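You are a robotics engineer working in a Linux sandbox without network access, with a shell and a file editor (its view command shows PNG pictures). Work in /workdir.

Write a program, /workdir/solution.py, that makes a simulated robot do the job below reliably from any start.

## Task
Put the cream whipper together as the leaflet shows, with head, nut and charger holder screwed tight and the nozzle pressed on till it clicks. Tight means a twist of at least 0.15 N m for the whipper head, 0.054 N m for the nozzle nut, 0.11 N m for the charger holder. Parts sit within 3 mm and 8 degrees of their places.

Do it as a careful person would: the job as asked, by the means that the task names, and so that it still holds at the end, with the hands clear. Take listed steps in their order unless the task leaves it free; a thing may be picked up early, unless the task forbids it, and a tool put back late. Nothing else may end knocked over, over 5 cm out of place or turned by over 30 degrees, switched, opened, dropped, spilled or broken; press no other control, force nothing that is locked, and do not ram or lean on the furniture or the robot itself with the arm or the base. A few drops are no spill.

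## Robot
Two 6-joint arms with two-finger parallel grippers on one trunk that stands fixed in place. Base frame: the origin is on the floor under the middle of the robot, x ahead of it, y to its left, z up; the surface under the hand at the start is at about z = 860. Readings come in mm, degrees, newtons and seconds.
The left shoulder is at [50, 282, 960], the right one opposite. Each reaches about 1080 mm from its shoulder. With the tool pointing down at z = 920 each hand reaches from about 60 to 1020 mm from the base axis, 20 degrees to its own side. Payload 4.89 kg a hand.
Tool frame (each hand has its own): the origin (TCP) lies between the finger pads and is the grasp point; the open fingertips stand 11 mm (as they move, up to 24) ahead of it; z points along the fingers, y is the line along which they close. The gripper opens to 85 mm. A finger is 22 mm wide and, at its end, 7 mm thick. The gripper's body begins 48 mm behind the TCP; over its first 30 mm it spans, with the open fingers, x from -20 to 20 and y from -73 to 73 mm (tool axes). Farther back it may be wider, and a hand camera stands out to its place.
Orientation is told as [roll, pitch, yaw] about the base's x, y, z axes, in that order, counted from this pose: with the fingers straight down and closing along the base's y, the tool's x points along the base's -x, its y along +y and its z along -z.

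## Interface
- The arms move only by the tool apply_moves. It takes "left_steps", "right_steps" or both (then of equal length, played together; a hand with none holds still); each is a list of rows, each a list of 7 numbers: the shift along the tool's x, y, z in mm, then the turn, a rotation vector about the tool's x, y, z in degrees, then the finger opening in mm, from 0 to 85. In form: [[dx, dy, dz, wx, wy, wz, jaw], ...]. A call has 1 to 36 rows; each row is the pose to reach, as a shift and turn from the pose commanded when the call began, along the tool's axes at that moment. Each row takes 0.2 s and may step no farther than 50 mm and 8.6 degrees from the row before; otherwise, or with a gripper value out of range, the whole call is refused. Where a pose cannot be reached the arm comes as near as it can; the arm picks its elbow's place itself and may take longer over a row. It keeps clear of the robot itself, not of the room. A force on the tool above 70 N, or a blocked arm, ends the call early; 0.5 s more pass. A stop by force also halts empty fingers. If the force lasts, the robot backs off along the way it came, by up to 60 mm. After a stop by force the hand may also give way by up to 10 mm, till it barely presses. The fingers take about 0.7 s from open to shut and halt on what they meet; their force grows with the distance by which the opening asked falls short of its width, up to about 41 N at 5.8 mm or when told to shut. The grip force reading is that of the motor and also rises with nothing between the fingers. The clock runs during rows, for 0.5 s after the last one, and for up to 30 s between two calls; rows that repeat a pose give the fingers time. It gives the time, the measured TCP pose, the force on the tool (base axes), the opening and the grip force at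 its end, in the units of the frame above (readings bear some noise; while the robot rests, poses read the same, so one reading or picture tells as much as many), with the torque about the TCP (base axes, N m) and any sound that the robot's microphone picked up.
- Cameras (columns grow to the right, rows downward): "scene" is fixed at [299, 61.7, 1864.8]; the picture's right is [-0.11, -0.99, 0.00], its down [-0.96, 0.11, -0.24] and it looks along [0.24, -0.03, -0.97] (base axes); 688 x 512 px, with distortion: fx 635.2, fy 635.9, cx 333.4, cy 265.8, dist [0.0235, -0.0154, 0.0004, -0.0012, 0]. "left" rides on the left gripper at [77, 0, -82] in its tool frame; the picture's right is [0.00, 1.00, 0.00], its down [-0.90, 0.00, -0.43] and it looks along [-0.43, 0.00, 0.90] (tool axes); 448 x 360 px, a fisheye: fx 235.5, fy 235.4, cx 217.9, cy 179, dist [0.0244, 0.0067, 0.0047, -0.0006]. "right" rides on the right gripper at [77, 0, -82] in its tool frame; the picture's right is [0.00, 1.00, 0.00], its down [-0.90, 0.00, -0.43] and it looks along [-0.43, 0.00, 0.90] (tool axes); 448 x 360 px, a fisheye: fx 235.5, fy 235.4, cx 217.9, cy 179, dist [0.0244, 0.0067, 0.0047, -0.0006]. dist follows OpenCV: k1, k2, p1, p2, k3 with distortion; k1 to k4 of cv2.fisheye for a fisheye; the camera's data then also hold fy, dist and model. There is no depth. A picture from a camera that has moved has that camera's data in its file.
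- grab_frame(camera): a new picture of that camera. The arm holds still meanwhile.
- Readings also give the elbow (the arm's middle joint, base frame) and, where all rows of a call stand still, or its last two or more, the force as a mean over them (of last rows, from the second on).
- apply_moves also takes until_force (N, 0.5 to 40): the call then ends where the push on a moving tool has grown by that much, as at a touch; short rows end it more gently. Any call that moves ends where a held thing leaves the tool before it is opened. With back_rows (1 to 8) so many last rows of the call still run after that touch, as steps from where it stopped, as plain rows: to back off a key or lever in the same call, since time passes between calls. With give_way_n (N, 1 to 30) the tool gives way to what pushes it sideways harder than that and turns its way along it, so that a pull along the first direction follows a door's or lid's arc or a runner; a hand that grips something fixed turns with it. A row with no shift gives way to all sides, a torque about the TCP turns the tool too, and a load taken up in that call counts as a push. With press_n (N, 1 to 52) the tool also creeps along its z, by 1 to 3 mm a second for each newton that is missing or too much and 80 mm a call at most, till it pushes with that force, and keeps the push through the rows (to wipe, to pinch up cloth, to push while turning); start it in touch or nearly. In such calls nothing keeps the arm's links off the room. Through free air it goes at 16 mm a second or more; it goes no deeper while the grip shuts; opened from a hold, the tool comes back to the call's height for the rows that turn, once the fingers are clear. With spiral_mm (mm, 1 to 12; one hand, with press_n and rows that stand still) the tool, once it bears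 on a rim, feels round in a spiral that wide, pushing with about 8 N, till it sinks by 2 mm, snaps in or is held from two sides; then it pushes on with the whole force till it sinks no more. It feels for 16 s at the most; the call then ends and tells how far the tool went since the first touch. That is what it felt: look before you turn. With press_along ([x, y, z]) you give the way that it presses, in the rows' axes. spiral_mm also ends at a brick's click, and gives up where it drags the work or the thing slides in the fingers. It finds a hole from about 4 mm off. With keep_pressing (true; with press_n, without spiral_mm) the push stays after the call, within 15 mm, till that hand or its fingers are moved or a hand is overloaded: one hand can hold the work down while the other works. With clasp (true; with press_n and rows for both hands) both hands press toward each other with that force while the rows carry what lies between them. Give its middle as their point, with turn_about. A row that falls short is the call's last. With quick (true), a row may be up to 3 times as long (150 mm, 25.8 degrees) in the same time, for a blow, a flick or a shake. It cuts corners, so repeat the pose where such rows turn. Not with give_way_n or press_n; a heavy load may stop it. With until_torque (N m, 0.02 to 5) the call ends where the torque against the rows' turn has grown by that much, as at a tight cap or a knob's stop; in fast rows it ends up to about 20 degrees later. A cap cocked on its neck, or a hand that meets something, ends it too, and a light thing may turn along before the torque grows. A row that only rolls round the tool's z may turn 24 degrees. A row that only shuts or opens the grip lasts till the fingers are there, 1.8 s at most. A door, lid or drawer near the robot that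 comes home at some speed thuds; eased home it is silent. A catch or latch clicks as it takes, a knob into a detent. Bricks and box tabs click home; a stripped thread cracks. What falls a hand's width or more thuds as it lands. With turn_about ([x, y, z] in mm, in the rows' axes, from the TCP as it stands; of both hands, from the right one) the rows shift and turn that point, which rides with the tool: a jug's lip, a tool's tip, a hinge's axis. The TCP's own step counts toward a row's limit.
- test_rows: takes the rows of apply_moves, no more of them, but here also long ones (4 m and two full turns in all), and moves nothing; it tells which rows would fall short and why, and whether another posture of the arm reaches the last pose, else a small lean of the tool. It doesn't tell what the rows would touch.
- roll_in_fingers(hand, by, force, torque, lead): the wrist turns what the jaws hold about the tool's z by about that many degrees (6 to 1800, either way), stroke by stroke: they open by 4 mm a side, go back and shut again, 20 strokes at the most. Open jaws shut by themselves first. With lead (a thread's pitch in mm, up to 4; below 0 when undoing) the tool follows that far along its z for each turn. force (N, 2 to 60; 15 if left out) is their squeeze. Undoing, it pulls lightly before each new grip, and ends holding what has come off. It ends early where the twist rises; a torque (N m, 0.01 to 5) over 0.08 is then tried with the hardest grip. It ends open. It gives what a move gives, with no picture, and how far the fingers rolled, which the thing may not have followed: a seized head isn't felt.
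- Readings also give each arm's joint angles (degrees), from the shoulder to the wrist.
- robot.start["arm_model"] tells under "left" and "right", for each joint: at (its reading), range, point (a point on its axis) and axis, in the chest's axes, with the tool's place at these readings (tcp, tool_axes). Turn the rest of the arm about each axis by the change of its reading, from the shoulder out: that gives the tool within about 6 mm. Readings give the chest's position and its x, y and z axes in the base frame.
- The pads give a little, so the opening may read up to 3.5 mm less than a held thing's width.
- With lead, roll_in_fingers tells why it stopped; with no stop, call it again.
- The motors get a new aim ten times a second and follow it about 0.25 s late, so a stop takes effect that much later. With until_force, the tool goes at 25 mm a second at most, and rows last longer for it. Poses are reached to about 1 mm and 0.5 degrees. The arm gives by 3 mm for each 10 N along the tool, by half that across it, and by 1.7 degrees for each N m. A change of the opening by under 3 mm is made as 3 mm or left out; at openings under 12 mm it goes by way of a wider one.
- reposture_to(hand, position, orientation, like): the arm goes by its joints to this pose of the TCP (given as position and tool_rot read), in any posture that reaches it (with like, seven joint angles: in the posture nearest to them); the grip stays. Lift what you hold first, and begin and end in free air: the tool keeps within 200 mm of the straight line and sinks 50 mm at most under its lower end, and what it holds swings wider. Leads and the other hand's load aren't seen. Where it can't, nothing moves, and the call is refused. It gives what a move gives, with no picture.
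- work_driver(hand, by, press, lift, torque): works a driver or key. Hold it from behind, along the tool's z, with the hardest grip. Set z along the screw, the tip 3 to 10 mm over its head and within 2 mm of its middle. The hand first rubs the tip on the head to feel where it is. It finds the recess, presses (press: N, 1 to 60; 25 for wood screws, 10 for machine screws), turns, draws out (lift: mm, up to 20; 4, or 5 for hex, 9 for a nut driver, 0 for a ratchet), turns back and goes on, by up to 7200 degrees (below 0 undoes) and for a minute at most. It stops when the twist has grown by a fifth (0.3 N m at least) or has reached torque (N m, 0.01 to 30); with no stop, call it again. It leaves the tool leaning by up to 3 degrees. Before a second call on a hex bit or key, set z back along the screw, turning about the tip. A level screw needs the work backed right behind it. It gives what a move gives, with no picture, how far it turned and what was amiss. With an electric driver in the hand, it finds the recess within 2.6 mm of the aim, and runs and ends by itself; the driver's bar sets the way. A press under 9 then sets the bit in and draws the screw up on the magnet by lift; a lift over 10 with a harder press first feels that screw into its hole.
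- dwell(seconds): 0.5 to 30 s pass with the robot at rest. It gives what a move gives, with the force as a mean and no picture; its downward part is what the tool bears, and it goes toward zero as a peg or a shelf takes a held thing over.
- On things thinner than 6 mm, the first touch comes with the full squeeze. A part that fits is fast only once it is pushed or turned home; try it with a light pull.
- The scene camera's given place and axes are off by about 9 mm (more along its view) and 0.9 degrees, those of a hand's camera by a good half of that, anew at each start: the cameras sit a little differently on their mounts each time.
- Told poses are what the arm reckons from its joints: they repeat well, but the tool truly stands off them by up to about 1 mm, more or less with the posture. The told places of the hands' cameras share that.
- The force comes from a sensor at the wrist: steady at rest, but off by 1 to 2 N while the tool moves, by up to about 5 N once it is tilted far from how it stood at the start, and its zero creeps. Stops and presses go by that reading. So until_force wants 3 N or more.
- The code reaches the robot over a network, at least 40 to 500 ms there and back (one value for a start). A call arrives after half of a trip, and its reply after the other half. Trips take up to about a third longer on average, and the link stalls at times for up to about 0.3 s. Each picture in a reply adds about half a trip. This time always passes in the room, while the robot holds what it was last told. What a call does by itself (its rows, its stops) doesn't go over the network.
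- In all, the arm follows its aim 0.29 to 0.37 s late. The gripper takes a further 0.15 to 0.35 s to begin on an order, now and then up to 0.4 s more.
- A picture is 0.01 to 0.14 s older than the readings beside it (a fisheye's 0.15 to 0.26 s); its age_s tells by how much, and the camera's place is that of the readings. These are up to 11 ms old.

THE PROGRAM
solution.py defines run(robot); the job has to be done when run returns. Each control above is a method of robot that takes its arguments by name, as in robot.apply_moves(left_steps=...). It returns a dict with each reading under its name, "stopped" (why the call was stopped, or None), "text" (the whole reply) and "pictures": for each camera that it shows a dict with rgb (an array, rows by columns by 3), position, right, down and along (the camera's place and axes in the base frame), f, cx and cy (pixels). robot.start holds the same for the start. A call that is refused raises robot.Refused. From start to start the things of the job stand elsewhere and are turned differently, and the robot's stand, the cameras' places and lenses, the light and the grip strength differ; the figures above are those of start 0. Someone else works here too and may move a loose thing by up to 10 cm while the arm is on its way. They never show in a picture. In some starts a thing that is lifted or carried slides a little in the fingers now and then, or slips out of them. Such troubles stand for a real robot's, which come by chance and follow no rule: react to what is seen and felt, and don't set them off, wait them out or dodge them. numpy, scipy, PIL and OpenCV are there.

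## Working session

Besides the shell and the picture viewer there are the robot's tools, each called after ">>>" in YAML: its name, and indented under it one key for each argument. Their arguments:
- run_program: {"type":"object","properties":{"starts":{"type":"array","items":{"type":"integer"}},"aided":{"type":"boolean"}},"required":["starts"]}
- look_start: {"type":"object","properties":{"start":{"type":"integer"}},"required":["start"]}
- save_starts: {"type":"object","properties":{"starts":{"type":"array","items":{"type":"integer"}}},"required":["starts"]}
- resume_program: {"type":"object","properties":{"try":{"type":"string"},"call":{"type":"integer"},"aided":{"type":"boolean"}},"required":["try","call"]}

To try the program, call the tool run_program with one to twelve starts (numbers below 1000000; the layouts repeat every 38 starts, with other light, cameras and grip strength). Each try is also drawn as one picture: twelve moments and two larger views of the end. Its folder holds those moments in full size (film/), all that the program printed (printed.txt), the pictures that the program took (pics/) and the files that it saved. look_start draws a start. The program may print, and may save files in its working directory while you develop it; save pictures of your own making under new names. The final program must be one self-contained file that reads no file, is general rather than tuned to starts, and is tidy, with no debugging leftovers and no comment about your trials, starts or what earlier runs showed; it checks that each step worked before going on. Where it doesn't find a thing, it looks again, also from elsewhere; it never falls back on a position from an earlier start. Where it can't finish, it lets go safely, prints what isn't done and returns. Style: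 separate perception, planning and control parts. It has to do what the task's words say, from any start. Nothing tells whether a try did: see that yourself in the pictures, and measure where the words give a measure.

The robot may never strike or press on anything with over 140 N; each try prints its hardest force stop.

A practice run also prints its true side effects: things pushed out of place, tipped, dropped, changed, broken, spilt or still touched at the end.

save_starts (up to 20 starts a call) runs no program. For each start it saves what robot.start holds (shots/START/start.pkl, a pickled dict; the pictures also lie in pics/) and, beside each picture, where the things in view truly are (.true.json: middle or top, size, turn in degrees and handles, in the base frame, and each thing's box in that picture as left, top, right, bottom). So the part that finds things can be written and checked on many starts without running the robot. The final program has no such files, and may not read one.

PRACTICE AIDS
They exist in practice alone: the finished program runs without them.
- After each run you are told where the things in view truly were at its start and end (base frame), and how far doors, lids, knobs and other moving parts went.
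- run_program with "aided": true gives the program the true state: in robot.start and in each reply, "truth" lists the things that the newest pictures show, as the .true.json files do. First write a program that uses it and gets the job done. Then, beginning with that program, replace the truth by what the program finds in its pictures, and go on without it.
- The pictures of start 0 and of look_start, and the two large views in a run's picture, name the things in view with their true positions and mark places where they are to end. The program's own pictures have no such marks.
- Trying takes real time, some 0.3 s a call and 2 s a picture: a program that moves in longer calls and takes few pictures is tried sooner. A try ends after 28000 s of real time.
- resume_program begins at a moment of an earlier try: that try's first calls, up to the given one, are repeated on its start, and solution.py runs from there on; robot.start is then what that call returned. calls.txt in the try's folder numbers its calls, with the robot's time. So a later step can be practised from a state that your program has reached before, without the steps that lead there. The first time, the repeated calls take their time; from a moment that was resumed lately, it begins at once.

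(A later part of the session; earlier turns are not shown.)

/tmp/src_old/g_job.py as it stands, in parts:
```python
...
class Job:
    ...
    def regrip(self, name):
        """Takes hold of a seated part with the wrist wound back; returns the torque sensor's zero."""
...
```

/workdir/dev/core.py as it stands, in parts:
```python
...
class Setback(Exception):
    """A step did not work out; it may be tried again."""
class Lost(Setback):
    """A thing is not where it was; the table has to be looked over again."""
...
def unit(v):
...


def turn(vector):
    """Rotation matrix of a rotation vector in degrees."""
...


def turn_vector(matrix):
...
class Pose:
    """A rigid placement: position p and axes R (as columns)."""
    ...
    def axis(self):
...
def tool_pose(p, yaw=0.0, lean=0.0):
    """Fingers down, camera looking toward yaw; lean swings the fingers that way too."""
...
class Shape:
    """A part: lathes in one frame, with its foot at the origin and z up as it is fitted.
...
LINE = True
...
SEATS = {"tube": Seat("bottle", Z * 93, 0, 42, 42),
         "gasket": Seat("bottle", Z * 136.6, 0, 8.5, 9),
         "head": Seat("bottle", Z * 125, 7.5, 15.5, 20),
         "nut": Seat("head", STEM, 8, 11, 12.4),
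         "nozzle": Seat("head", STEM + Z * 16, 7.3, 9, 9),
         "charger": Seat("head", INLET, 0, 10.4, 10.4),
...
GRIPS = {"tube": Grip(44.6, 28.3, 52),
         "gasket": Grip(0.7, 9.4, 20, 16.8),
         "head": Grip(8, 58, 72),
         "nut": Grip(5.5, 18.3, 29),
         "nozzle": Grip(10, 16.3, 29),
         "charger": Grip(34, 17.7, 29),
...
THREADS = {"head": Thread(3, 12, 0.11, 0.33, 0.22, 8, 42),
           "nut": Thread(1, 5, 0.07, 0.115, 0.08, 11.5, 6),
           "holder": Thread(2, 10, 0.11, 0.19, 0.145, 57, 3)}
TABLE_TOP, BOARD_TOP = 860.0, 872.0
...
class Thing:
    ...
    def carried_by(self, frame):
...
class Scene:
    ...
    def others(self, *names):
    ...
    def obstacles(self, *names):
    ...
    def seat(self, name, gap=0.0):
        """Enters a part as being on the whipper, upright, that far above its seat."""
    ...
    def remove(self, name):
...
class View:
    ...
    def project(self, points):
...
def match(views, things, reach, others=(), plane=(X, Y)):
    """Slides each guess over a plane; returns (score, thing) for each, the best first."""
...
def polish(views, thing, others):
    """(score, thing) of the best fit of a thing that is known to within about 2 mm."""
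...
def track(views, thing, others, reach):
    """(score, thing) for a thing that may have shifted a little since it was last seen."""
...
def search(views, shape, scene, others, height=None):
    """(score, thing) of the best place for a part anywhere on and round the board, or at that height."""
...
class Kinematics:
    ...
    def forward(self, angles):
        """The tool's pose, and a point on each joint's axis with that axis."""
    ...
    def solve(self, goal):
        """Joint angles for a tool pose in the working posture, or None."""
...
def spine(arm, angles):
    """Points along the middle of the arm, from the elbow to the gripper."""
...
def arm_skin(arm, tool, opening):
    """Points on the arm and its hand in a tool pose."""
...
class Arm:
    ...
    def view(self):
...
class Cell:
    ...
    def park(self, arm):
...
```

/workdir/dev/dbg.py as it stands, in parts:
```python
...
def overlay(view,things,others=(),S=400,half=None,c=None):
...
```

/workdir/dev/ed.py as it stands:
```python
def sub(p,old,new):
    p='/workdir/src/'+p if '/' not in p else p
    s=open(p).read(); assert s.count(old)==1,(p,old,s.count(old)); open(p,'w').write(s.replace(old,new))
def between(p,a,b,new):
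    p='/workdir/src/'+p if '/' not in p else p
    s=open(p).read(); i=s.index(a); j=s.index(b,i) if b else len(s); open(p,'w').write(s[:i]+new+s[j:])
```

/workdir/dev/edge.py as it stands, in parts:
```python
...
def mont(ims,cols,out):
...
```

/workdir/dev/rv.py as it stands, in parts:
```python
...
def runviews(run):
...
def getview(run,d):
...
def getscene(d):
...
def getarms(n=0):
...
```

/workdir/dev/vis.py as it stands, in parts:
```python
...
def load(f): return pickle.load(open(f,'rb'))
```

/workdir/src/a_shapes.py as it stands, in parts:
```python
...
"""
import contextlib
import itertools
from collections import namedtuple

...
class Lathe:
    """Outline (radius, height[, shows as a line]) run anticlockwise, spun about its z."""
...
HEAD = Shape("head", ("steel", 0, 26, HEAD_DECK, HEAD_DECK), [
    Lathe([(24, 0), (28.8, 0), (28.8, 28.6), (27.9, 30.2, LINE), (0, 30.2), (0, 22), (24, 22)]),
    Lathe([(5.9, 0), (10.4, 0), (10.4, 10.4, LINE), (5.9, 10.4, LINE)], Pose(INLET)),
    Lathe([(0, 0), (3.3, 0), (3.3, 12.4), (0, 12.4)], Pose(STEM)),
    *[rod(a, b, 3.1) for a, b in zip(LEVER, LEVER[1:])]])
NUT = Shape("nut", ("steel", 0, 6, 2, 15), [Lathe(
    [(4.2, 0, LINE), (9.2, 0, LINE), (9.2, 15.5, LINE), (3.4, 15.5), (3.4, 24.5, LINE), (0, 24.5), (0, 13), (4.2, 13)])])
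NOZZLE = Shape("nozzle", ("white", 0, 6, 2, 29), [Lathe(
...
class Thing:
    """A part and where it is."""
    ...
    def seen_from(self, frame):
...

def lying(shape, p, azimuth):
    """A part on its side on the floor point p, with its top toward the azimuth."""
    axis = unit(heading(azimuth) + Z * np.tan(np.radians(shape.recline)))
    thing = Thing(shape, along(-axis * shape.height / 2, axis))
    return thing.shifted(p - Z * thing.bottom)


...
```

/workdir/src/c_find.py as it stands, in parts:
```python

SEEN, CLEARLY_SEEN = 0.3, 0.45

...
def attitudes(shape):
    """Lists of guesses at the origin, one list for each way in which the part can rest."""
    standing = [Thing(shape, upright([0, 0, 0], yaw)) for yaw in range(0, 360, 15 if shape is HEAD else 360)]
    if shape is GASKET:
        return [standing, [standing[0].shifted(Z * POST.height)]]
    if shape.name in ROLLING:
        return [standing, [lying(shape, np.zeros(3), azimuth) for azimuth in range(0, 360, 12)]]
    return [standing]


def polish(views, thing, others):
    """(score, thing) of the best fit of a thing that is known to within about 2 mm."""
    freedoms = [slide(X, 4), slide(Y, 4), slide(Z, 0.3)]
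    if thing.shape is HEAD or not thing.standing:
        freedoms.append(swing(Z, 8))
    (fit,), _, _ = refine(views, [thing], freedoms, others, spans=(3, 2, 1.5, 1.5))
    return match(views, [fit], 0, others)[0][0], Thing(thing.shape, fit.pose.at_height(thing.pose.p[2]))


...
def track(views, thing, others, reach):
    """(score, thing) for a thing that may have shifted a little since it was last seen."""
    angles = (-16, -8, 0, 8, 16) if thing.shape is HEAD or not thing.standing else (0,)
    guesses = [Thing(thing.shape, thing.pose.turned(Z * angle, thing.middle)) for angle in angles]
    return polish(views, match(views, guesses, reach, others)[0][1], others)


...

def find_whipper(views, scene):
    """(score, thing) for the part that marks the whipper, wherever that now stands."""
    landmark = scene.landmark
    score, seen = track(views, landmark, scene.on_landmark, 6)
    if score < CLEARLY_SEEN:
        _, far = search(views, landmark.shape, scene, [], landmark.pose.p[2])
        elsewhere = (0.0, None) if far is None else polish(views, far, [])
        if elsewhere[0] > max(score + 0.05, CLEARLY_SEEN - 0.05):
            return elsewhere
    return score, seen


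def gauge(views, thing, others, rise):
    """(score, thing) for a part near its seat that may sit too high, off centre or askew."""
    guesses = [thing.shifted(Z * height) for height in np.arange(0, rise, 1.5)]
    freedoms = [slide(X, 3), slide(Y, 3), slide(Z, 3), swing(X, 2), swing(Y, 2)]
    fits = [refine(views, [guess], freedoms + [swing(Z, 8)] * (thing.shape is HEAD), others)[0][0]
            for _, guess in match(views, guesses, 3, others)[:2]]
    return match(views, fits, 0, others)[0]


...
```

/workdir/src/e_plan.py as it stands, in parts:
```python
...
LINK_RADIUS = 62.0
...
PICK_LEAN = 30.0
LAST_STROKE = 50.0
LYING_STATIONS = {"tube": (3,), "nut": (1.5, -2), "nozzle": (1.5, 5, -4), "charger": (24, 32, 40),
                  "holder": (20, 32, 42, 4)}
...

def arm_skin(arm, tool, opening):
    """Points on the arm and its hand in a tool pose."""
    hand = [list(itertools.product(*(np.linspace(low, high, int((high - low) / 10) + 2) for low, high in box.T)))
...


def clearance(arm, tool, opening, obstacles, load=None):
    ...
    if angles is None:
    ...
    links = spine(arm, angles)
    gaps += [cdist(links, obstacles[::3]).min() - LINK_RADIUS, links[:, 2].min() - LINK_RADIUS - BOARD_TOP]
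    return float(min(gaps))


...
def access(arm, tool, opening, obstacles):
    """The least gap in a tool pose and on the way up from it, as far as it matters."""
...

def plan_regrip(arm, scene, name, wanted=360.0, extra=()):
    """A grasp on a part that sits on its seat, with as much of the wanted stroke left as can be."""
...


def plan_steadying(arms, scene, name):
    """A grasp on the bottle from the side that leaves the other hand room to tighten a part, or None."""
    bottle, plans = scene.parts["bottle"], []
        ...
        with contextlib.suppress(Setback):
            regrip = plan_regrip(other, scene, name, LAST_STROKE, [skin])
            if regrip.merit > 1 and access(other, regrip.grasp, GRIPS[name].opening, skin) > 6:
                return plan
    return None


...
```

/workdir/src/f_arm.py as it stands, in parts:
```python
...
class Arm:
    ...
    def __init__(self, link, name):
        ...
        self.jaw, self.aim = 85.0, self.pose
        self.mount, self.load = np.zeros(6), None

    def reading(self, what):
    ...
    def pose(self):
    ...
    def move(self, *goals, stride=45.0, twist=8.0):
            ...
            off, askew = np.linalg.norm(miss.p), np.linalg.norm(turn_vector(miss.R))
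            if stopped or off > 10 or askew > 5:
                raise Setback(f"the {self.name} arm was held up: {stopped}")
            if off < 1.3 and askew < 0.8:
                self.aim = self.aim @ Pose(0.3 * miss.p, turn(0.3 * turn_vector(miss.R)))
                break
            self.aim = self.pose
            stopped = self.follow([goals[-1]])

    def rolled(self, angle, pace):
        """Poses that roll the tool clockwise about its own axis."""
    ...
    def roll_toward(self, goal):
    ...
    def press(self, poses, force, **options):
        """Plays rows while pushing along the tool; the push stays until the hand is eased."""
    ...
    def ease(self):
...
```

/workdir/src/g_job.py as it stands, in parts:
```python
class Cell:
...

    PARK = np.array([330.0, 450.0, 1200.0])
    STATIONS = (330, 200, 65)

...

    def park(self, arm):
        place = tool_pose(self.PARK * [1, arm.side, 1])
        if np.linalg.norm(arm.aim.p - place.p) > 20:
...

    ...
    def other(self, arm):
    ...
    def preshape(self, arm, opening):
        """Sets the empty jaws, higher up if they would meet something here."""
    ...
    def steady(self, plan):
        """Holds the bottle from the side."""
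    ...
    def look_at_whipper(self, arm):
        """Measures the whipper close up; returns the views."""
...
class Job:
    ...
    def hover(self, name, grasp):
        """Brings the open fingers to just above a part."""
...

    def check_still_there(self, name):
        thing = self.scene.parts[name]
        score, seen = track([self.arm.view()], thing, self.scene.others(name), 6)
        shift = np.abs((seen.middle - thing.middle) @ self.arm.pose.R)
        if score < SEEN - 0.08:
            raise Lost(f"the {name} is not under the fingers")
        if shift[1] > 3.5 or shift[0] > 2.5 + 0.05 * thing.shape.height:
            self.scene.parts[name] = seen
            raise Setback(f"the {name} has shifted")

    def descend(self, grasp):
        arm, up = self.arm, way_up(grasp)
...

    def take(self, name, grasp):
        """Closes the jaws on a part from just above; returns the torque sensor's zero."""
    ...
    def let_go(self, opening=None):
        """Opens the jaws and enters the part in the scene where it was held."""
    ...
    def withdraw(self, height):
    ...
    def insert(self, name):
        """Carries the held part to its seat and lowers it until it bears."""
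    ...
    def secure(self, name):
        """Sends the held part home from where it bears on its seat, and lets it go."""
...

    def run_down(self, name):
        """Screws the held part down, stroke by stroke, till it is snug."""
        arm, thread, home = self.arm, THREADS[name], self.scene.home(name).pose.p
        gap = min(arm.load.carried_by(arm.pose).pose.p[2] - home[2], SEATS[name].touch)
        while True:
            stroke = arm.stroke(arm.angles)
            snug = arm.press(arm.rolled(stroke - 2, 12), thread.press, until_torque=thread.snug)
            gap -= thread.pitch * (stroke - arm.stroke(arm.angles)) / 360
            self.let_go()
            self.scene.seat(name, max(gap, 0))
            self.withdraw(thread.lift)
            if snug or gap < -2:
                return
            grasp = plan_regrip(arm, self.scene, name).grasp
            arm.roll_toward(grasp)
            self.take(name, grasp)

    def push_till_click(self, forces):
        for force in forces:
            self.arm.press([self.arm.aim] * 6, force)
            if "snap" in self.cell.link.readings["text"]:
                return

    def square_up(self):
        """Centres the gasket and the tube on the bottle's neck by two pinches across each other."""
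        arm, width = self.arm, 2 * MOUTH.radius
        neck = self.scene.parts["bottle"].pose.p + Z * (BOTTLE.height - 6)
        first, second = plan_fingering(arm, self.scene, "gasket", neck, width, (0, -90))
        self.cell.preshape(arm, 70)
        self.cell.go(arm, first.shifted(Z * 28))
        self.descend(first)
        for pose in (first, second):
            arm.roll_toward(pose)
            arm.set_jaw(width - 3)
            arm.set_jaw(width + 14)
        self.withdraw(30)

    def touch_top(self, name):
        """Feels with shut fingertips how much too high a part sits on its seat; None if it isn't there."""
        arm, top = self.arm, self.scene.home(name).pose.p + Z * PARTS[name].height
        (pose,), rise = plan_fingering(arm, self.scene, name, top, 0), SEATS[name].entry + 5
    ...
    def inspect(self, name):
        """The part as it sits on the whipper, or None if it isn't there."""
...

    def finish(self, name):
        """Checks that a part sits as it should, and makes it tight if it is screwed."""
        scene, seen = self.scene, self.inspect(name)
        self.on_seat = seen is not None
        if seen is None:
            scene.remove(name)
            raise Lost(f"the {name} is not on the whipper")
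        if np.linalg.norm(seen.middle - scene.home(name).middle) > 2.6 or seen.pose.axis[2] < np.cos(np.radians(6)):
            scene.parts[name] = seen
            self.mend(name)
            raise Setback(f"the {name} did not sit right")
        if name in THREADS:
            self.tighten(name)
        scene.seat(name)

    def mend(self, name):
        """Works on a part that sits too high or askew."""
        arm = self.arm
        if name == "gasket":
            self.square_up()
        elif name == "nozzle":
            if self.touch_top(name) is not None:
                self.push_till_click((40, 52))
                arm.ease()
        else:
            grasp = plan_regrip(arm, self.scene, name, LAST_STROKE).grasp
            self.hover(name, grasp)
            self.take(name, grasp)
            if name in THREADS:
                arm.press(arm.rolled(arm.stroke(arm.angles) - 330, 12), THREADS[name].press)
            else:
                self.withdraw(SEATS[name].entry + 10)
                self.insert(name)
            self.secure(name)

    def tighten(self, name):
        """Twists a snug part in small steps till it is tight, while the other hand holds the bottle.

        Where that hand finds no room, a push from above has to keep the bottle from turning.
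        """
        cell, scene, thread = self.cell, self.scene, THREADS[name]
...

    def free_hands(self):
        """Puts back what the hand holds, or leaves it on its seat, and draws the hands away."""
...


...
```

```bash
cd /workdir; for s in 39 41 43 46 47 49 50 52; do python3 - <<EOF
import re
L=open('runs/033_start$s/log.txt').read().split('\n'); on=False; out=[]
for l in L:
    if '> tighten' in l: on=True; out.append('\n$s '+l.split()[-1]+':')
    elif '> free_hands' in l: on=False
    elif on and 'plan_steadying' in l: out.append(l.split('plan_steadying')[1][:11])
    elif on and 'press_n' in l: out.append(re.search(r'Tz (\S+)',l).group(1))
print(' '.join(out),end='')
EOF
done; echo; grep -h "until_tor.*stopped" runs/033_start*/log.txt | awk '{print $5,$6,$7,$(NF-13),$(NF-12),$(NF-11),$(NF-6)}' | sort | tr '\n' ';'
```

```text
39 head:  left 22.8  0.5 
39 nut:  left 23.0  0.09 0.09 0.09 0.09 0.23 
39 holder:  right 23.9 0.22
41 head:  left 23.7  0.45 
41 nut:  right 23.9 -0.01 -0.04 -0.07 0.02 0.08 0.08 0.1 0.09 0.16
43 head:  left 23.2  0.35 
43 nut:  left 22.7  0.05 -0.01 -0.03 -0.06 0.04 0.07 0.08 0.1 0.09 0.1 0.08 0.12 
43 holder:  right 22.8 0.17 0.2
46 head:  right 23.8 0.43 
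46 nut:  right 24.3 0.07 0.08 0.09 0.26 
46 holder:  right 24.9 0.15 0.13 0.15 0.16 0.17 0.17 0.19
47 head:  left 23.7  0.46 
47 nut:  left 23.7  0.12 0.09 0.1 0.13 0.14 0.03 0.07 0.04 0.02 -0.05 -0.02 0.06 0.15 0.22 
47 holder:  right 25.0 0.18 0.18 0.2 0.26
50 head:  left 22.9  0.46 
50 nut:  right 24.6 0.07 0.07 0.08 0.08 0.22 
50 holder:  right 24.7 0.18
52 head:  left 22.8  0.48 
52 nut:  right 23.3 0.02 0.07 0.08 0.09 0.22 
52 holder:  left 24.9  0.17 0.19 0.2
17 press_n=5 until_tor=0.07 0.7] Tz -0.04 row;22 press_n=5 until_tor=0.07 -0.1] Tz -0.06 row;23 press_n=12 until_tor=0.11 0.1] Tz -0.05 row;29 press_n=10 until_tor=0.11 -0.1] Tz -0.07 row;29 press_n=10 until_tor=0.11 -0.1] Tz -0.08 row;29 press_n=10 until_tor=0.11 -0.2] Tz -0.04 row;29 press_n=10 until_tor=0.11 -0.6] Tz -0.05 row;29 press_n=10 until_tor=0.11 0.6] Tz -0.04 row;29 press_n=10 until_tor=0.11 1.3] Tz -0.11 row;29 press_n=10 until_tor=0.11 1.4] Tz -0.02 row;29 press_n=12 until_tor=0.11 -0.1] Tz -0.01 row;29 press_n=12 until_tor=0.11 0.1] Tz -0.06 row;29 press_n=12 until_tor=0.11 0.4] Tz 0.0 row;29 press_n=12 until_tor=0.11 0.9] Tz -0.04 row;29 press_n=12 until_tor=0.11 1.0] Tz 0.0 row;29 press_n=12 until_tor=0.11 1.2] Tz -0.03 row;29 press_n=5 until_tor=0.07 -0.3] Tz -0.05 row;29 press_n=5 until_tor=0.07 0.8] Tz -0.07 row;29 press_n=5 until_tor=0.07 1.4] Tz -0.02 row;29 press_n=5 until_tor=0.07 1.4] Tz 0.0 row;
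```

```bash
cd /workdir && for s in 39 47; do grep -B3 "has shifted\|no longer" runs/033_start$s/log.txt | grep -v "  mv" | cut -c1-190 | head -32; done
```

```text
[205 503] plan_handling nut right merit 11.2 [ 392.3 -200.4  899.5] yaw132 ax[-0.33  0.37 -0.87] -> [ 374.5 -160.7  895. ] yaw-0 ax[-0.87 -0.   -0.5 ] (0.5s)
[208 509] track [208] 0.26 nut [ 373.  -178.   881.2] az-49 | true d[-3.9  4.8] z[868.0, 893.0] tilt90 (0.0s)
[208 509] !! in handle the nut has shifted
--
[216 526] plan_handling nut right merit 11.6 [ 392.5 -200.2  899.5] yaw132 ax[-0.34  0.37 -0.87] -> [ 374.5 -160.7  895. ] yaw0 ax[-0.87  0.   -0.5 ] (0.5s)
[219 537] track [219] 0.27 nut [ 372.1 -177.   881.2] az-50 | true d[-4.9  5.7] z[868.0, 893.0] tilt90 (0.0s)
[219 537] !! in handle the nut has shifted
--
[245 600]    TRUTH nozzle nut [379.0, -236.0, 884.0] -> [382.0, -246.0, 884.0] tilt 0
[247 605] recognise [245, 247] 0.01 nut [ 361.2 -168.   872. ] yaw0 tilt0.0 | true d[-20.8  78. ] z[872.0, 897.0] tilt0 (0.0s)
[247 605] recognise [245, 247] 0.01 nut [ 334.  -165.7  881.2] az-12 | true d[-36.1  77.7] z[872.0, 897.0] tilt0 (0.3s)
[247 605] !! in handle the nut is no longer where it was
[245 514] plan_handling nut right merit 11.9 [541.  -88.2 899.5] yaw130 ax[-0.32  0.38 -0.87] -> [551.2 -33.7 895. ] yaw-45 ax[-0.61  0.61 -0.5 ] (0.4s)
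[248 524] track [248] 0.35 nut [521.2 -64.5 881.2] az-51 | true d[-5.  6.] z[868.0, 893.0] tilt90 (0.0s)
[248 524] !! in handle the nut has shifted
--
[256 539] plan_handling nut right merit 11.9 [540.8 -87.6 899.5] yaw132 ax[-0.33  0.37 -0.87] -> [551.2 -33.7 895. ] yaw-45 ax[-0.61  0.61 -0.5 ] (0.4s)
[259 549] track [259] 0.42 nut [521.6 -65.2 881.2] az-49 | true d[-4.3  5.6] z[868.0, 893.0] tilt90 (0.0s)
[259 549] !! in handle the nut has shifted
--
[267 564] plan_handling nut right merit 11.9 [541.  -87.6 899.5] yaw132 ax[-0.33  0.37 -0.87] -> [551.2 -33.7 895. ] yaw-45 ax[-0.61  0.61 -0.5 ] (0.4s)
[270 573] track [270] 0.41 nut [522.1 -65.6 881.2] az-49 | true d[-3.9  5.2] z[868.0, 893.0] tilt90 (0.0s)
[270 573] !! in handle the nut has shifted
--
[292 612] plan_handling nut right merit 11.9 [540.8 -88.2 899.5] yaw131 ax[-0.33  0.38 -0.87] -> [551.2 -33.7 895. ] yaw-45 ax[-0.61  0.61 -0.5 ] (0.4s)
[295 618] track [295] 0.40 nut [520.9 -64.2 881.2] az-51 | true d[-5.4  6.3] z[868.0, 893.0] tilt90 (0.0s)
[295 618] !! in handle the nut has shifted
```

```bash
cd /workdir && cat dev/off.py | head -20; cat > /tmp/a.py <<'EOF'
exec(open('/workdir/dev/rv.py').read())
ims=[]
for run,n in(('033_start47',259),('033_start39',208)):
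    d=runviews(run)[n]; v=getview(run,d); s=getscene(d); t=s.parts['nut']
    sc,seen=track([v],t,s.others('nut'),6); print(sc,match([v],[t],0,s.others('nut'))[0][0],polish([v],t,s.others('nut'))[0],unit(t.middle-v.camera.p))
    c=v.project(t.middle)
    ims+=[overlay(v,[],c=c,half=40,S=300),overlay(v,[t],c=c,half=40,S=300),overlay(v,[seen],c=c,half=40,S=300)]
run='033_start41'
for n in(485,487):
    d=runviews(run)[n]; v=getview(run,d); s=getscene(d); print(d['truth']['whipper head'],d['truth']['whipper bottle']['centre'])
    ims+=[overlay(v,[],c=v.project(s.parts['head'].middle),half=90,S=300)]
mont(ims,3,'/tmp/a.png')
EOF
python3 /tmp/a.py
```

```text
import sys,json,glob,pickle,time; sys.path.insert(0,'/workdir/dev')
exec(open('/workdir/dev/core.py').read()); exec(open('/workdir/dev/dbg.py').read())
CAM=Pose([77,0,-82],np.column_stack([[0,1,0],unit([-.903,0,-.43]),unit([-.43,0,.903])]))
def load(path,mount=np.zeros(6),opening=85):
    d=json.load(open(path.replace('.png','')+'.json')); d['rgb']=cv2.imread(path.replace('.png','')+'.png')[:,:,::-1].copy()
    v=View(d,mount,None,opening); v.tool=v.told@CAM.inverse()
    return v
def dataset(n):
    f=glob.glob(f'/workdir/runs/*_start{n}/data.pkl'); return pickle.load(open(sorted(f)[-1],'rb'))
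def asview(d,mount=np.zeros(6)):
    return View(d['pic'],mount,Pose(*d['tool']) if d['tool'] else None,d['opening'])
def startviews(n):
    s=pickle.load(open(f'/workdir/shots/{n}/start.pkl','rb'))
    return [View(s['pictures'][h],np.zeros(6),tool_pose(s[h+'_position']),85) for h in('left','right')]
def starttruth(n):
    T={}
    for f in glob.glob(f'/workdir/shots/{n}/pics/*.true.json'):
        d=json.load(open(f)); d=d if isinstance(d,list) else d.get('things') or list(d.values())[0]
        for t in d: T[t['name']]=t
    return T
0.4161600951350112 0.3402342173431112 0.37360281273900525 [-0.55  0.62 -0.56]
0.26319285687485655 0.2171583258176901 0.2238028834565642 [-0.57  0.61 -0.55]
{'name': 'whipper head', 'centre': [511.0, -1.0, 1019.0], 'size': [58.0, 74.0, 44.0], 'yaw': 96.0, 'tilt': 0, 'foot_top_z': [997.0, 1041.0]} [519.0, 0.0, 939.0]
{'name': 'whipper head', 'centre': [511.0, -1.0, 1019.0], 'size': [58.0, 74.0, 44.0], 'yaw': 96.0, 'tilt': 0, 'foot_top_z': [997.0, 1041.0]} [519.0, 0.0, 939.0]
```

View /tmp/a.png

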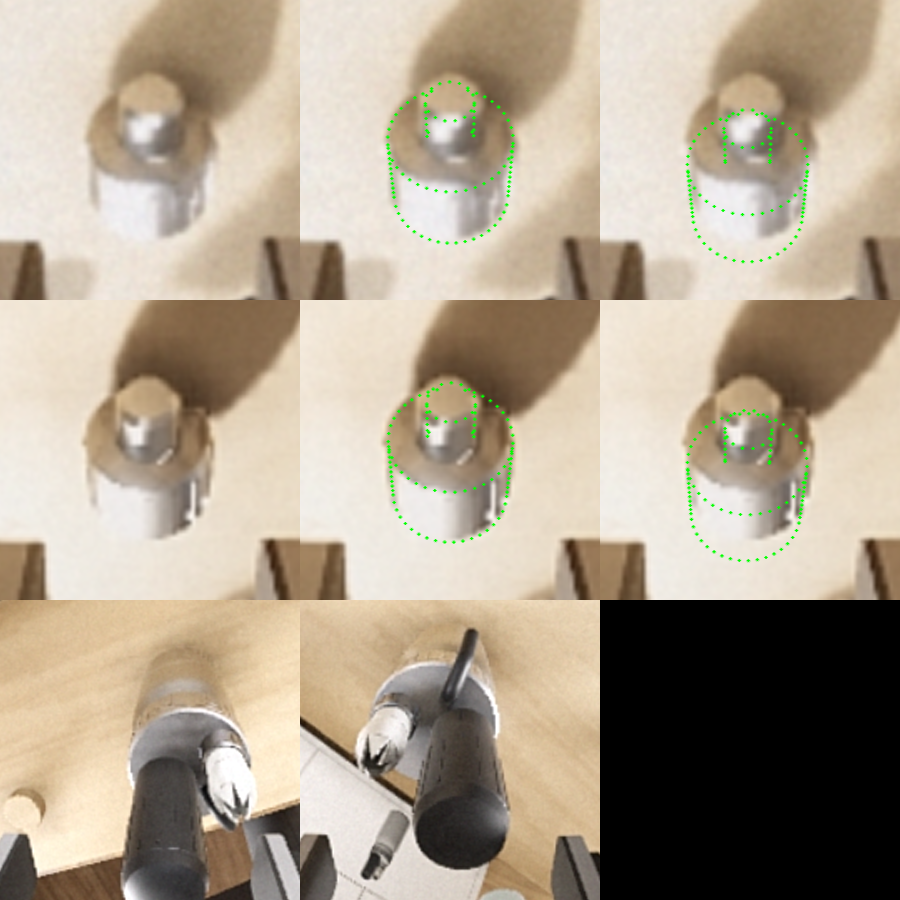

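```bash
cd /workdir && grep -n "held up" runs/033_start49/log.txt | head -3; grep -B6 -A8 -m1 "held up" runs/033_start49/log.txt | cut -c1-220; n=$(grep -m1 "held up" runs/033_start49/log.txt | awk -F'[][ ]' '{print $2}'); awk -v n=$n '$1+0>=n-1 && $1+0<=n+1' runs/033_start49/calls.txt | cut -c1-500
```

```text
28:[47 139] !! in set_down the right arm was held up: None
29:[47 139] !! in handle the right arm was held up: None
32:[49 142] !! in set_down the right arm was held up: None
[39 115] plan_handling holder right merit 11.9 [337.8 -72.8 903.5] yaw-60 ax[ 0.25 -0.43 -0.87] -> [450.3 219.7 913.2] yaw135 ax[ 0.61 -0.61 -0.5 ] (0.5s)
[40 120]   mv r 1 [340.5, -77.1, 936.2] -90.1 F [0.6, 0.3, 0.0] Tz -0.02 w 40.3 
[42 122] track [42] 0.61 holder [ 357.5 -107.3  886.7] az120 | true d[-0.7  0.8] z[866.0, 904.0] tilt90 (0.1s)
[43 126]   mv r 9 until_for=6 [337.5, -72.9, 903.3] -60.3 F [2.0, 0.0, -0.4] Tz -0.18 w 40.3 
[44 128]   mv r 1 [337.5, -72.8, 903.4] -60.3 F [2.2, 0.1, -0.2] Tz -0.19 w 26.9 
[45 130] > set_down
[47 139] !! in set_down the right arm was held up: None
[47 139] !! in handle the right arm was held up: None
[47 139] > free_hands
[48 140] > set_down
[49 142] !! in set_down the right arm was held up: None
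[50 144]   mv r 18 until_for=3.0 [445.2, 205.0, 1070.2] 118.3 F [2.3, -0.2, -0.7] Tz -0.33 w 26.9 
[51 144] > fit tube
[51 144] > handle tube
[51 144] plan_handling tube left merit 13.3 [379.9 144.8 940. ] yaw-20 ax[ 0.  0. -1.] -> None (1.0s)
46 137.6 s apply_moves
47 139.0 s apply_moves
48 140.4 s apply_moves
```

```bash
cd /workdir && cat > /tmp/a.py <<'EOF'
exec(open('/workdir/dev/rv.py').read())
L,R=getarms(49)
def sp(a,t): return spine(a,a.kinematics.solve(t))
stuck=tool_pose([445,205,1070],135-17,-60); goal=tool_pose([450,220,933],135,-60)
print(stuck.axis,goal.axis)
for park in([330,450,1200],[330,550,1200],[200,600,1200],[100,650,1200]):
    t=tool_pose(park); a=L.kinematics.solve(t); print(park,a)
    if a is None: continue
    tool,j,_=L.kinematics.forward(a); 
    if park[1]==450: print(np.round(j)); print(np.round(R.kinematics.forward(R.kinematics.solve(stuck))[1]))
    for g in(stuck,goal): print('  ',cdist(sp(R,g),sp(L,t)).min(),cdist(sp(R,g),arm_skin(L,t,85)).min(), cdist(sp(R,g),np.linspace(j[1],j[2],9)).min())
EOF
python3 /tmp/a.py
```

```text
[ 0.41 -0.76 -0.5 ] [ 0.61 -0.61 -0.5 ]
[330, 450, 1200] [-35.91 -33.49 104.5   71.02  90.   -35.9 ]
[[  60.  420.  960.]
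 [ 141.  308.  960.]
 [-126.  277. 1315.]
 [ 175.  494. 1442.]
 [ 249.  391. 1442.]
 [ 330.  450. 1342.]]Traceback (most recent call last):
  File "/tmp/a.py", line 10, in <module>
    if park[1]==450: print(np.round(j)); print(np.round(R.kinematics.forward(R.kinematics.solve(stuck))[1]))
                                                        ~~~~~~~~~~~~~~~~~~~~^^^^^^^^^^^^^^^^^^^^^^^^^^^
  File "<string>", line 827, in forward
TypeError: unsupported operand type(s) for -: 'NoneType' and 'float'
```

```bash
cd /workdir && cat > /tmp/e.py <<'EOF'
exec(open('/workdir/dev/ed.py').read())
# --- the other arm as an obstacle
sub('e_plan.py','LAST_STROKE = 50.0\n','LAST_STROKE, FULL_STROKE = 50.0, 360.0\n')
sub('e_plan.py','''def arm_skin(arm, tool, opening):''','''def parking(arm):
    return tool_pose([330, arm.side * 450, 1200])


def parked_twin(arm):
    """Points along the other arm, which is this one's mirror image, as it stands parked."""
    angles = arm.kinematics.solve(parking(arm))
    tool, joints, _ = arm.kinematics.forward(angles)
    ends = [np.linspace(joints[1], joints[2], 9), np.linspace(joints[5], tool.p, 4)]
    return np.vstack([spine(arm, angles), *ends]) * [1, -1, 1]


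def arm_skin(arm, tool, opening):''')
sub('e_plan.py','''    gaps += [cdist(links, obstacles[::3]).min() - LINK_RADIUS, links[:, 2].min() - LINK_RADIUS - BOARD_TOP]
''','''    gaps += [cdist(links, obstacles[::3]).min() - LINK_RADIUS, links[:, 2].min() - LINK_RADIUS - BOARD_TOP,
             cdist(links, arm.twin).min() - 2.3 * LINK_RADIUS]
''')
sub('f_arm.py','''        self.mount, self.load = np.zeros(6), None
''','''        self.mount, self.load, self.twin = np.zeros(6), None, parked_twin(self)
''')
sub('f_arm.py','''            if stopped or off > 10 or askew > 5:
                raise Setback(f"the {self.name} arm was held up: {stopped}")
            if off < 1.3 and askew < 0.8:
                self.aim = self.aim @ Pose(0.3 * miss.p, turn(0.3 * turn_vector(miss.R)))
                break
            self.aim = self.pose
''','''            if not stopped and off < 1.3 and askew < 0.8:
                self.aim = self.aim @ Pose(0.3 * miss.p, turn(0.3 * turn_vector(miss.R)))
                break
            self.aim = self.pose
            if stopped or off > 10 or askew > 5:
                raise Setback(f"the {self.name} arm was held up")
''')
sub('g_job.py','''    PARK = np.array([330.0, 450.0, 1200.0])
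''','')
sub('g_job.py','place = tool_pose(self.PARK * [1, arm.side, 1])','place = parking(arm)')
# --- steadied run-down
sub('e_plan.py','wanted=360.0, extra=()','wanted=FULL_STROKE, extra=()')
sub('e_plan.py','''def plan_steadying(arms, scene, name):
    """A grasp on the bottle from the side that leaves the other hand room to tighten a part, or None."""''',
'''def plan_steadying(arms, scene, name, stroke):
    """A grasp on the bottle from the side that leaves the other hand room to turn a part that far, or None."""''')
sub('e_plan.py','''            regrip = plan_regrip(other, scene, name, LAST_STROKE, [skin])
            if regrip.merit > 1 and access(other, regrip.grasp, GRIPS[name].opening, skin) > 6:
''','''            regrip = plan_regrip(other, scene, name, stroke, [skin])
            angles = np.arange(0, min(stroke, other.stroke(other.kinematics.solve(regrip.grasp))), 30)
            swept = (regrip.grasp @ Pose(R=turn(Z * angle)) for angle in angles)
            if regrip.merit > 1 and all(access(other, pose, GRIPS[name].opening, skin) > 6 for pose in swept):
''')
between('g_job.py','    def run_down(self, name):','    def push_till_click','''    def run_down(self, name):
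        """Screws the held part down, stroke by stroke, till it is snug.

        A thread beside the bottle's axis would swing the bottle about, so that is held once the thread has taken.
        """
        thread, home = THREADS[name], self.scene.home(name).pose.p
        gap = min(self.arm.load.carried_by(self.arm.pose).pose.p[2] - home[2], SEATS[name].touch)
        for count in itertools.count():
            arm, stroke = self.arm, self.arm.stroke(self.arm.angles)
            snug = arm.press(arm.rolled(stroke - 2, 12), self.push if count else thread.press, until_torque=thread.snug)
            gap -= thread.pitch * (stroke - arm.stroke(arm.angles)) / 360
            self.let_go()
            self.scene.seat(name, max(gap, 0))
            self.withdraw(thread.lift)
            if snug or gap < -2:
                return
            if count or SEATS[name].base == "bottle":
                grasp = plan_regrip(arm, self.scene, name).grasp
                arm.roll_toward(grasp)
                self.take(name, grasp)
            else:
                self.withdraw(30)
                self.take_with_help(name, FULL_STROKE)

    @property
    def push(self):
        """The push on a part that is screwed; unless the bottle is held, that has to keep it from turning."""
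        return 14 if self.cell.steadying is None else 5

    def take_with_help(self, name, stroke):
        """Grips a part on the whipper, with the other hand on the bottle if there is room; returns the twist's zero."""
        cell = self.cell
        plan = None if cell.steadying else plan_steadying(cell.arms, self.scene, name, stroke)
        if plan is not None:
            self.arm = cell.other(plan.arm)
            cell.steady(plan)
            cell.preshape(self.arm, 70)
            cell.look_at_whipper(self.arm)
        grasp = plan_regrip(self.arm, self.scene, name, stroke).grasp
        self.hover(name, grasp)
        return self.take(name, grasp)

''')
between('g_job.py','    def finish(self, name):','    def free_hands','''    def finish(self, name):
        """Checks that a part sits as it should, and makes it tight if it is screwed."""
        scene, seen = self.scene, self.inspect(name)
        self.on_seat = seen is not None
        if seen is None:
            scene.remove(name)
            raise Lost(f"the {name} is not on the whipper")
        if np.linalg.norm(seen.middle - scene.home(name).middle) > 2.6 or seen.pose.axis[2] < np.cos(np.radians(6)):
            scene.parts[name] = seen
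            self.mend(name)
            raise Setback(f"the {name} did not sit right")
        if name in THREADS and not self.tighten(name):
            self.mend(name)
            raise Setback(f"the {name} did not come tight")

    def mend(self, name):
        """Works on a part that sits too high, askew or loose."""
        if name == "gasket":
            self.square_up()
        elif name == "nozzle":
            if self.touch_top(name) is not None:
                self.push_till_click((40, 52))
                self.arm.ease()
        elif name in THREADS:
            self.take_with_help(name, LAST_STROKE)
            self.arm.press(self.arm.rolled(self.arm.stroke(self.arm.angles) - 330, 12), self.push)
            self.secure(name)
        else:
            grasp = plan_regrip(self.arm, self.scene, name, LAST_STROKE).grasp
            self.hover(name, grasp)
            self.take(name, grasp)
            self.withdraw(SEATS[name].entry + 10)
            self.insert(name)
            self.secure(name)

    def tighten(self, name):
        """Twists a snug part on in small steps; True if it came tight."""
        thread, zero, twists = THREADS[name], self.take_with_help(name, LAST_STROKE), [0.0]
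        while twists[-1] < thread.tight and len(twists) < LAST_STROKE / 2:
            self.arm.press(self.arm.rolled(2, 2), self.push)
            twists.append(self.arm.twist - zero)
        self.let_go()
        self.scene.seat(name)
        self.free_hands()
        return twists[-1] >= thread.tight or sorted(twists)[-4] >= thread.enough

''')
EOF
python3 /tmp/e.py
```

```text
(no output)
```

```bash
cd /workdir && cat > /tmp/e.py <<'EOF'
exec(open('/workdir/dev/ed.py').read())
# --- whipper as one shape for the wide search
sub('a_shapes.py','import contextlib\n','import contextlib\nimport copy\n')
sub('a_shapes.py','''def lying(shape, p, azimuth):''','''def joined(base, parts):
    """One shape for a thing and the parts that sit on it."""
    shape = copy.copy(base.shape)
    shape.lathes = shape.lathes + [Lathe(lathe.outline, part.seen_from(base.pose).pose @ lathe.place)
                                   for part in parts for lathe in part.shape.lathes]
    return shape


def lying(shape, p, azimuth):''')
sub('a_shapes.py','''    @property
    def standing(self):
        return self.pose.axis[2] > 0.9
''','''    @property
    def standing(self):
        return self.pose.axis[2] > 0.9

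    @property
    def has_heading(self):
        return self.shape.name == "head" or not self.standing
''')
sub('c_find.py','15 if shape is HEAD else 360','15 if shape.name == "head" else 360')
sub('c_find.py','    if thing.shape is HEAD or not thing.standing:\n','    if thing.has_heading:\n')
sub('c_find.py','if thing.shape is HEAD or not thing.standing else','if thing.has_heading else')
between('c_find.py','def find_whipper','def gauge','''def find_whipper(views, scene):
    """(score, thing) for the part that marks the whipper, wherever that now stands."""
    landmark, covers = scene.landmark, scene.on_landmark
    score, seen = track(views, landmark, covers, 6)
    if score < CLEARLY_SEEN:
        _, far = search(views, joined(landmark, covers), scene, [], landmark.pose.p[2])
        better, far = (0.0, None) if far is None else polish(views, far, [])
        if better > max(score + 0.05, SEEN + 0.05):
            return better, Thing(landmark.shape, far.pose)
    return score, seen


''')
between('g_job.py','    def check_still_there','    def descend','''    def check_still_there(self, name):
        views, thing, others = [self.arm.view()], self.scene.parts[name], self.scene.others(name)
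        score, seen = track(views, thing, others, 6)
        if score < FAINTLY_SEEN:
            raise Lost(f"the {name} is not under the fingers")
        if np.linalg.norm(seen.middle - thing.middle) > 3.5 and score > polish(views, thing, others)[0] + 0.12:
            self.scene.parts[name] = seen
            raise Setback(f"the {name} has shifted")

''')
sub('c_find.py','SEEN, CLEARLY_SEEN = 0.3, 0.45','FAINTLY_SEEN, SEEN, CLEARLY_SEEN = 0.2, 0.3, 0.45')
EOF
python3 /tmp/e.py; python3 dev/build.py dbg.py log.py; cat dev/pt.py; cat > /tmp/a.py <<'EOF'
exec(open('/workdir/dev/rv.py').read())
run='033_start41'; V=runviews(run)
vs=[getview(run,V[n]) for n in(485,487)]; s=getscene(V[485]); t0=time.time(); sc,t=find_whipper(vs,s); print(sc,t.pose.p,t.pose.yaw,time.time()-t0)
ns=[n for n in V if n>487][:6]; print(ns)
vs=[getview(run,V[n]) for n in ns]; t0=time.time(); sc,t=find_whipper(vs,s); print(sc,t.pose.p,t.pose.yaw,time.time()-t0)
EOF
python3 /tmp/a.py; grep -h "track \[" runs/033*/log.txt | awk '{print $6,$5}' | sort | awk '{a[$1]=a[$1]" "$2} END{for(k in a)print k,a[k]}' | sed 's/ 0\./ /g'; grep -h "find_whipper \[" runs/033*/log.txt | awk '{print $7,$6}' | sort | awk '{a[$1]=a[$1]" "$2} END{for(k in a)print k,a[k]}' | sed 's/ 0\./ /g'
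```

```text
exec(open('/workdir/dev/rv.py').read())
def sim(n,seed):
    rng=np.random.default_rng(seed); s=truescene(n,rng); arms=getarms(n); out=[]
    if len(s.parts)<8: return 'incomplete'
    def at(arm,p): arm.aim=p; arm.link.readings[arm.name+'_joint angles']=np.insert(arm.kinematics.solve(p),2,0)
    if seed>=100:
        for k in('tube','charger'): s.parts[k]=lying(PARTS[k],s.parts[k].pose.p,rng.uniform(0,360))
    for name in at_the_edge(s)[:1]+['-']+list(SEATS):
        if name=='-': out.append('|'); continue
        tag=name[:3]+':'
        try:
            for _ in range(4):
                p=plan_handling(arms,s,name); arm=p.arm; th=s.remove(name); arm.load=th.seen_from(p.grasp); arm.link.readings[arm.name+'_grip_width']=GRIPS[name].width; at(arm,p.grasp.shifted(Z*20))
                if p.release is None:
                    goal=plan_insertion(arm,s).shifted(Z*(SEATS[name].entry+14)); a=plan_ascent(arm,s,goal)
                    tag+=f'P{p.merit:.0f}'+('' if th.standing else 'L')
                    if a is not None:
                        tag+=f'^{max(w.p[2] for w in route(arm,s,a))-p.grasp.p[2]:.0f}@{flat_distance(arm.load.carried_by(a).middle,s.parts["bottle"].pose.p):.0f}'; at(arm,a)
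                    route(arm,s,goal); arm.load=None; s.parts[name]=Thing(PARTS[name],upright([0,0,0],rng.uniform(0,360))); s.seat(name); break
                route(arm,s,p.release.shifted(Z*20)); s.parts[name]=arm.load.carried_by(p.release); arm.load=None; tag+='E' if s.parts[name].standing else f'R{p.merit:.0f}'
                if '|' not in out: break
        except Setback as e: tag+='!!'+str(e); arm.load=None; s.seat(name)
        out.append(tag)
    return ' '.join(out)
for n in range(int(sys.argv[1]),int(sys.argv[2])):
    t=time.time(); print(n,sim(n,n+int(sys.argv[3])),f'{time.time()-t:.0f}s',flush=True)
0.45180073735524245 [519.2   -0.49 997.  ] 93.00795632507439 3.374323844909668
[491, 494, 496, 500, 502, 504]
0.44121287687214156 [519.17  -0.92 997.  ] 98.75732763149821 6.628334045410156
0.10  133] 202] 612]
0.11  451] 500] 519]
0.30  515]
0.12  156] 158] 477]
nut  26 27 28 30 35 38 40 41 41 42 46 47 47 48 49 50 51 52 54 54 55 55 56
0.22  339]
0.13  430]
0.50  418]
0.41  81]
gasket  79 79 80 80 80 80 81
0.51  123] 365]
0.42  79]
0.52  356] 541]
0.25  330]
0.07  163]
0.44  58]
0.35  317] 387]
0.26  340] 406]
tube  26 37 39 40 40 41 43 58 59 61 66 67 68 70 71
0.45  432] 59]
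0.09  137] 139]
holder  41 42 44 46 52 52 58 58 59 59 60 60 60 61 63 64 65 67 74
charger  66 68 72 72 72 73 75 76 77 77
0.55  118] 343] 450] 93]
0.46  57] 93]
0.56  115] 129]
0.47  79]
nozzle  37 38 40 42 46 47 51 52 54 56 60 61 62 62 69
head  38 40 41 42 44 45 45 46 47 48 48 48 50 52 54 54 54 54 55 55 55 56 57 57 58 59 60 60 60 60 61 61 62 62 62 63 63 63 64 64 64 64 64 65 65 65 66 68
0.57  96] 98]
gasket  81 82 82 83 83 83 84 84 84 84 84 84 84 85 85
tube  42 47 56 56 57 58 60 61 62 62 62 63 63 63 65
head  16 16 17 17 17 18 18 18 18 19 19 19 43 47 47 47 47 50 50 51 51 52 52 53 53 54 54 54 55 56 57 58 58 59 59 59 59 59 60 60 60 61 61 61 61 61 62 62 62 63 63 63 63 63 63 63 63 63 64 64 64 64 64 64 64 64 64 64 64 65 65 65 65 65 65 66 66 67 68 68 69 70 70
bottle  63 64 64 66 66 67 67 67 68
```

```bash
cd /workdir && cat > /tmp/a.py <<'EOF'
exec(open('/workdir/dev/rv.py').read())
import re
cases=[]
for f in sorted(glob.glob('/workdir/runs/033*/log.txt')):
    run=f.split('/')[-2]; V=runviews(run)
    for l in open(f):
        m=re.search(r'track \[(\d+)\] \S+ nut',l)
        if m:
            n=int(m.group(1)); ns=list(V); i=ns.index(n); s=getscene(V[n]); k=2 if s.parts['nut'].standing else 3
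            cases.append(([getview(run,V[j]) for j in ns[i-k:i+1]],s))
print(len(cases))
def mk(R,r,h,H,b): return Shape("nut", ("steel", 0, 6, 2, 15), [Lathe([(b, 0, LINE), (R, 0, LINE), (R, h, LINE), (r, h), (r, H, LINE), (0, H), (0, 13), (b, 13)])])
for p in[(9.2,3.4,15.5,24.5,4.2),(9.2,4,15.5,24.5,4.2),(9.2,4.3,15.5,24.5,4.2),(9.5,4.2,15.5,24.5,4.2),(9.2,4.2,16,25,4.2),(9.2,4.2,15.5,24.5,4.8)]:
    sh=mk(*p); r=[(s.parts['nut'].standing,polish(vs,Thing(sh,s.parts['nut'].pose),s.others('nut'))[0]) for vs,s in cases]
    print(p,[np.round([np.mean(x),np.min(x)],3).tolist() for x in([b for a,b in r if a],[b for a,b in r if not a])])
EOF
python3 /tmp/a.py &
python3 - <<'EOF'
s=open('/workdir/dev/pt.py').read()
s=s.replace("s.seat(name); break\n","s.seat(name)\n                    if name in THREADS: q=plan_steadying(arms,s,name,FULL_STROKE); tag+=f'S{q.merit:.0f}' if q else 'S!!'\n                    break\n")
open('/workdir/dev/pt.py','w').write(s)
EOF
timeout 560 python3 dev/pt.py 0 14 0; wait
```

```text
23
(9.2, 3.4, 15.5, 24.5, 4.2) [[0.495, 0.367], [0.491, 0.41]]
(9.2, 4, 15.5, 24.5, 4.2) [[0.494, 0.356], [0.496, 0.414]]
(9.2, 4.3, 15.5, 24.5, 4.2) [[0.508, 0.363], [0.498, 0.429]]
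(9.5, 4.2, 15.5, 24.5, 4.2) [[0.52, 0.378], [0.493, 0.422]]
(9.2, 4.2, 16, 25, 4.2) [[0.503, 0.354], [0.502, 0.422]]
(9.2, 4.2, 15.5, 24.5, 4.8) [[0.503, 0.358], [0.497, 0.425]]
0 | tub:P13^25@70 gas:P2^44@90 hea:P12^67@108S25 nut:EP14^92@108S25 noz:EP12^25@90 cha:P13^55@90 hol:R13EP13^55@108S25 25s
1 noz:E | tub:P14^25@70 gas:P1^37@70 hea:P13S23 nut:R13EP13^92@108S23 noz:P12^25@90 cha:P14^25@135 hol:R7EP13^92@108S24 24s
2 noz:E | tub:P14^25@70 gas:P4^37@90 hea:P14^80@108S23 nut:EP13^25@108S23 noz:P12^25@108 cha:P15^55@90 hol:EP13^25@90S25 22s
3 | tub:P12^25@70 gas:P2^37@90 hea:P14^55@108S23 nut:R12EP13^92@108S24 noz:EP13^55@90 cha:P13^25@135 hol:R3EP13^92@90S24 26s
4 | tub:P15^25@70 gas:P5^37@90 hea:P16^55@108S25 nut:EP14^92@135S25 noz:EP14^25@108 cha:P15^67@70 hol:EP14^104@135S25 22s
5 nut:E | tub:P13^25@70 gas:P1^37@70 hea:P12^25@135S23 nut:P14S24 noz:EP15^80@108 cha:P14^25@108 hol:EP14S24 24s
6 | tub:P13^25@108 gas:P3^37@90 hea:P13^25@135S24 nut:EP13S25 noz:R2EP13^25@135 cha:P12^103@108 hol:EP13^25@90S25 30s
7 | tub:P14^25@70 gas:P3^37@90 hea:P10^55@108S23 nut:EP12S24 noz:EP12^25@108 cha:P12^55@90 hol:EP12^55@90S25 21s
8 nut:E | tub:P14^25@108 gas:P4^37@90 hea:P13^67@90S24 nut:P13S24 noz:R12EP13^55@108 cha:P12^55@135 hol:R12EP12S25 33s
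9 | tub:P14^25@70 gas:P4^37@90 hea:P13^61@90S24 nut:R11EP13^25@90S24 noz:EP13^25@108 cha:P13^116@90 hol:EP12^25@90S25 22s
10 | tub:P13^25@70 gas:P2^37@70 hea:P12^61@108S23 nut:EP14^92@108S24 noz:EP14^25@108 cha:P13^25@135 hol:EP13^25@108S25 22s
11 hol:E | tub:P13^55@90 gas:P4^68@90 hea:P14^80@135S23 nut:R6EP13S23 noz:EP13^44@108 cha:P12^55@90 hol:P14^25@108S23 34s
12 nut:E | tub:P13^25@108 gas:P2^37@90 hea:P11^91@90S23 nut:P14S23 noz:EP13^25@108 cha:P12^25@90 hol:EP13S24 27s
13 | tub:P13^32@70 gas:P3^37@70 hea:P14^55@108S24 nut:R12EP13^25@135S25 noz:R-4EP13^25@90 cha:P13^25@108 hol:EP13^55@135S25 31s
```

```bash
cd /workdir && cat > /tmp/e.py <<'EOF'
exec(open('/workdir/dev/ed.py').read())
sub('e_plan.py','''def plan_steadying(arms, scene, name, stroke):
    """A grasp on the bottle from the side that leaves the other hand room to turn a part that far, or None."""''','''def plan_steadying(arms, scene, name):
    """A grasp on the bottle from the side that leaves the other hand room to screw a part, or None."""''')
sub('e_plan.py','''plan_regrip(other, scene, name, stroke, [skin])
            angles = np.arange(0, min(stroke, other.stroke(other.kinematics.solve(regrip.grasp))), 30)''','''plan_regrip(other, scene, name, extra=[skin])
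            angles = np.arange(0, other.stroke(other.kinematics.solve(regrip.grasp)), 30)''')
sub('g_job.py','plan_steadying(cell.arms, self.scene, name, stroke)','plan_steadying(cell.arms, self.scene, name)')
sub('a_shapes.py','[(4.2, 0, LINE), (9.2, 0, LINE), (9.2, 15.5, LINE), (3.4, 15.5), (3.4, 24.5, LINE), (0, 24.5), (0, 13), (4.2, 13)])])','[(4.2, 0, LINE), (9.3, 0, LINE), (9.3, 15.5, LINE), (4.3, 15.5), (4.3, 24.5, LINE), (0, 24.5), (0, 13),\n     (4.2, 13)])])')
sub('/workdir/dev/pt.py',',FULL_STROKE','')
EOF
python3 /tmp/e.py; python3 dev/build.py dbg.py log.py; timeout 200 python3 dev/pt.py 14 17 0 & timeout 200 python3 dev/pt.py 17 20 0; wait
```

```text
17 | tub:P14^56@90 gas:P4^37@90 hea:P15^68@108S24 nut:EP13^25@90S24 noz:EP13^25@108 cha:P11^25@70 hol:EP13^25@90S25 21s
14 nut:E | tub:P14^25@70 gas:P1^68@90 hea:P11^44@108S23 nut:P12^80@108S24 noz:EP13^25@90 cha:P12^25@108 hol:EP14^92@90S25 23s
18 | tub:P13^25@108 gas:P3^37@90 hea:P14^25@135S23 nut:EP13S23 noz:EP13^25@135 cha:P12^25@135 hol:EP13S23 26s
15 | tub:P13^25@108 gas:P1^37@108 hea:P12^80@90S25 nut:EP15^116@90S26 noz:R11EP15^55@108 cha:P13^68@90 hol:EP15^25@90S26 28s
19 | tub:P15^25@108 gas:P3^37@90 hea:P13^25@90S24 nut:R10EP12^104@90S24 noz:EP12^25@135 cha:P14^25@90 hol:EP14^55@108S24 23s
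16 noz:E | tub:P14^55@70 gas:P1^37@70 hea:P12^25@108S25 nut:R13EP12^25@135S25 noz:P15^25@108 cha:P14^25@108 hol:R13EP15^116@90S25 36s
```

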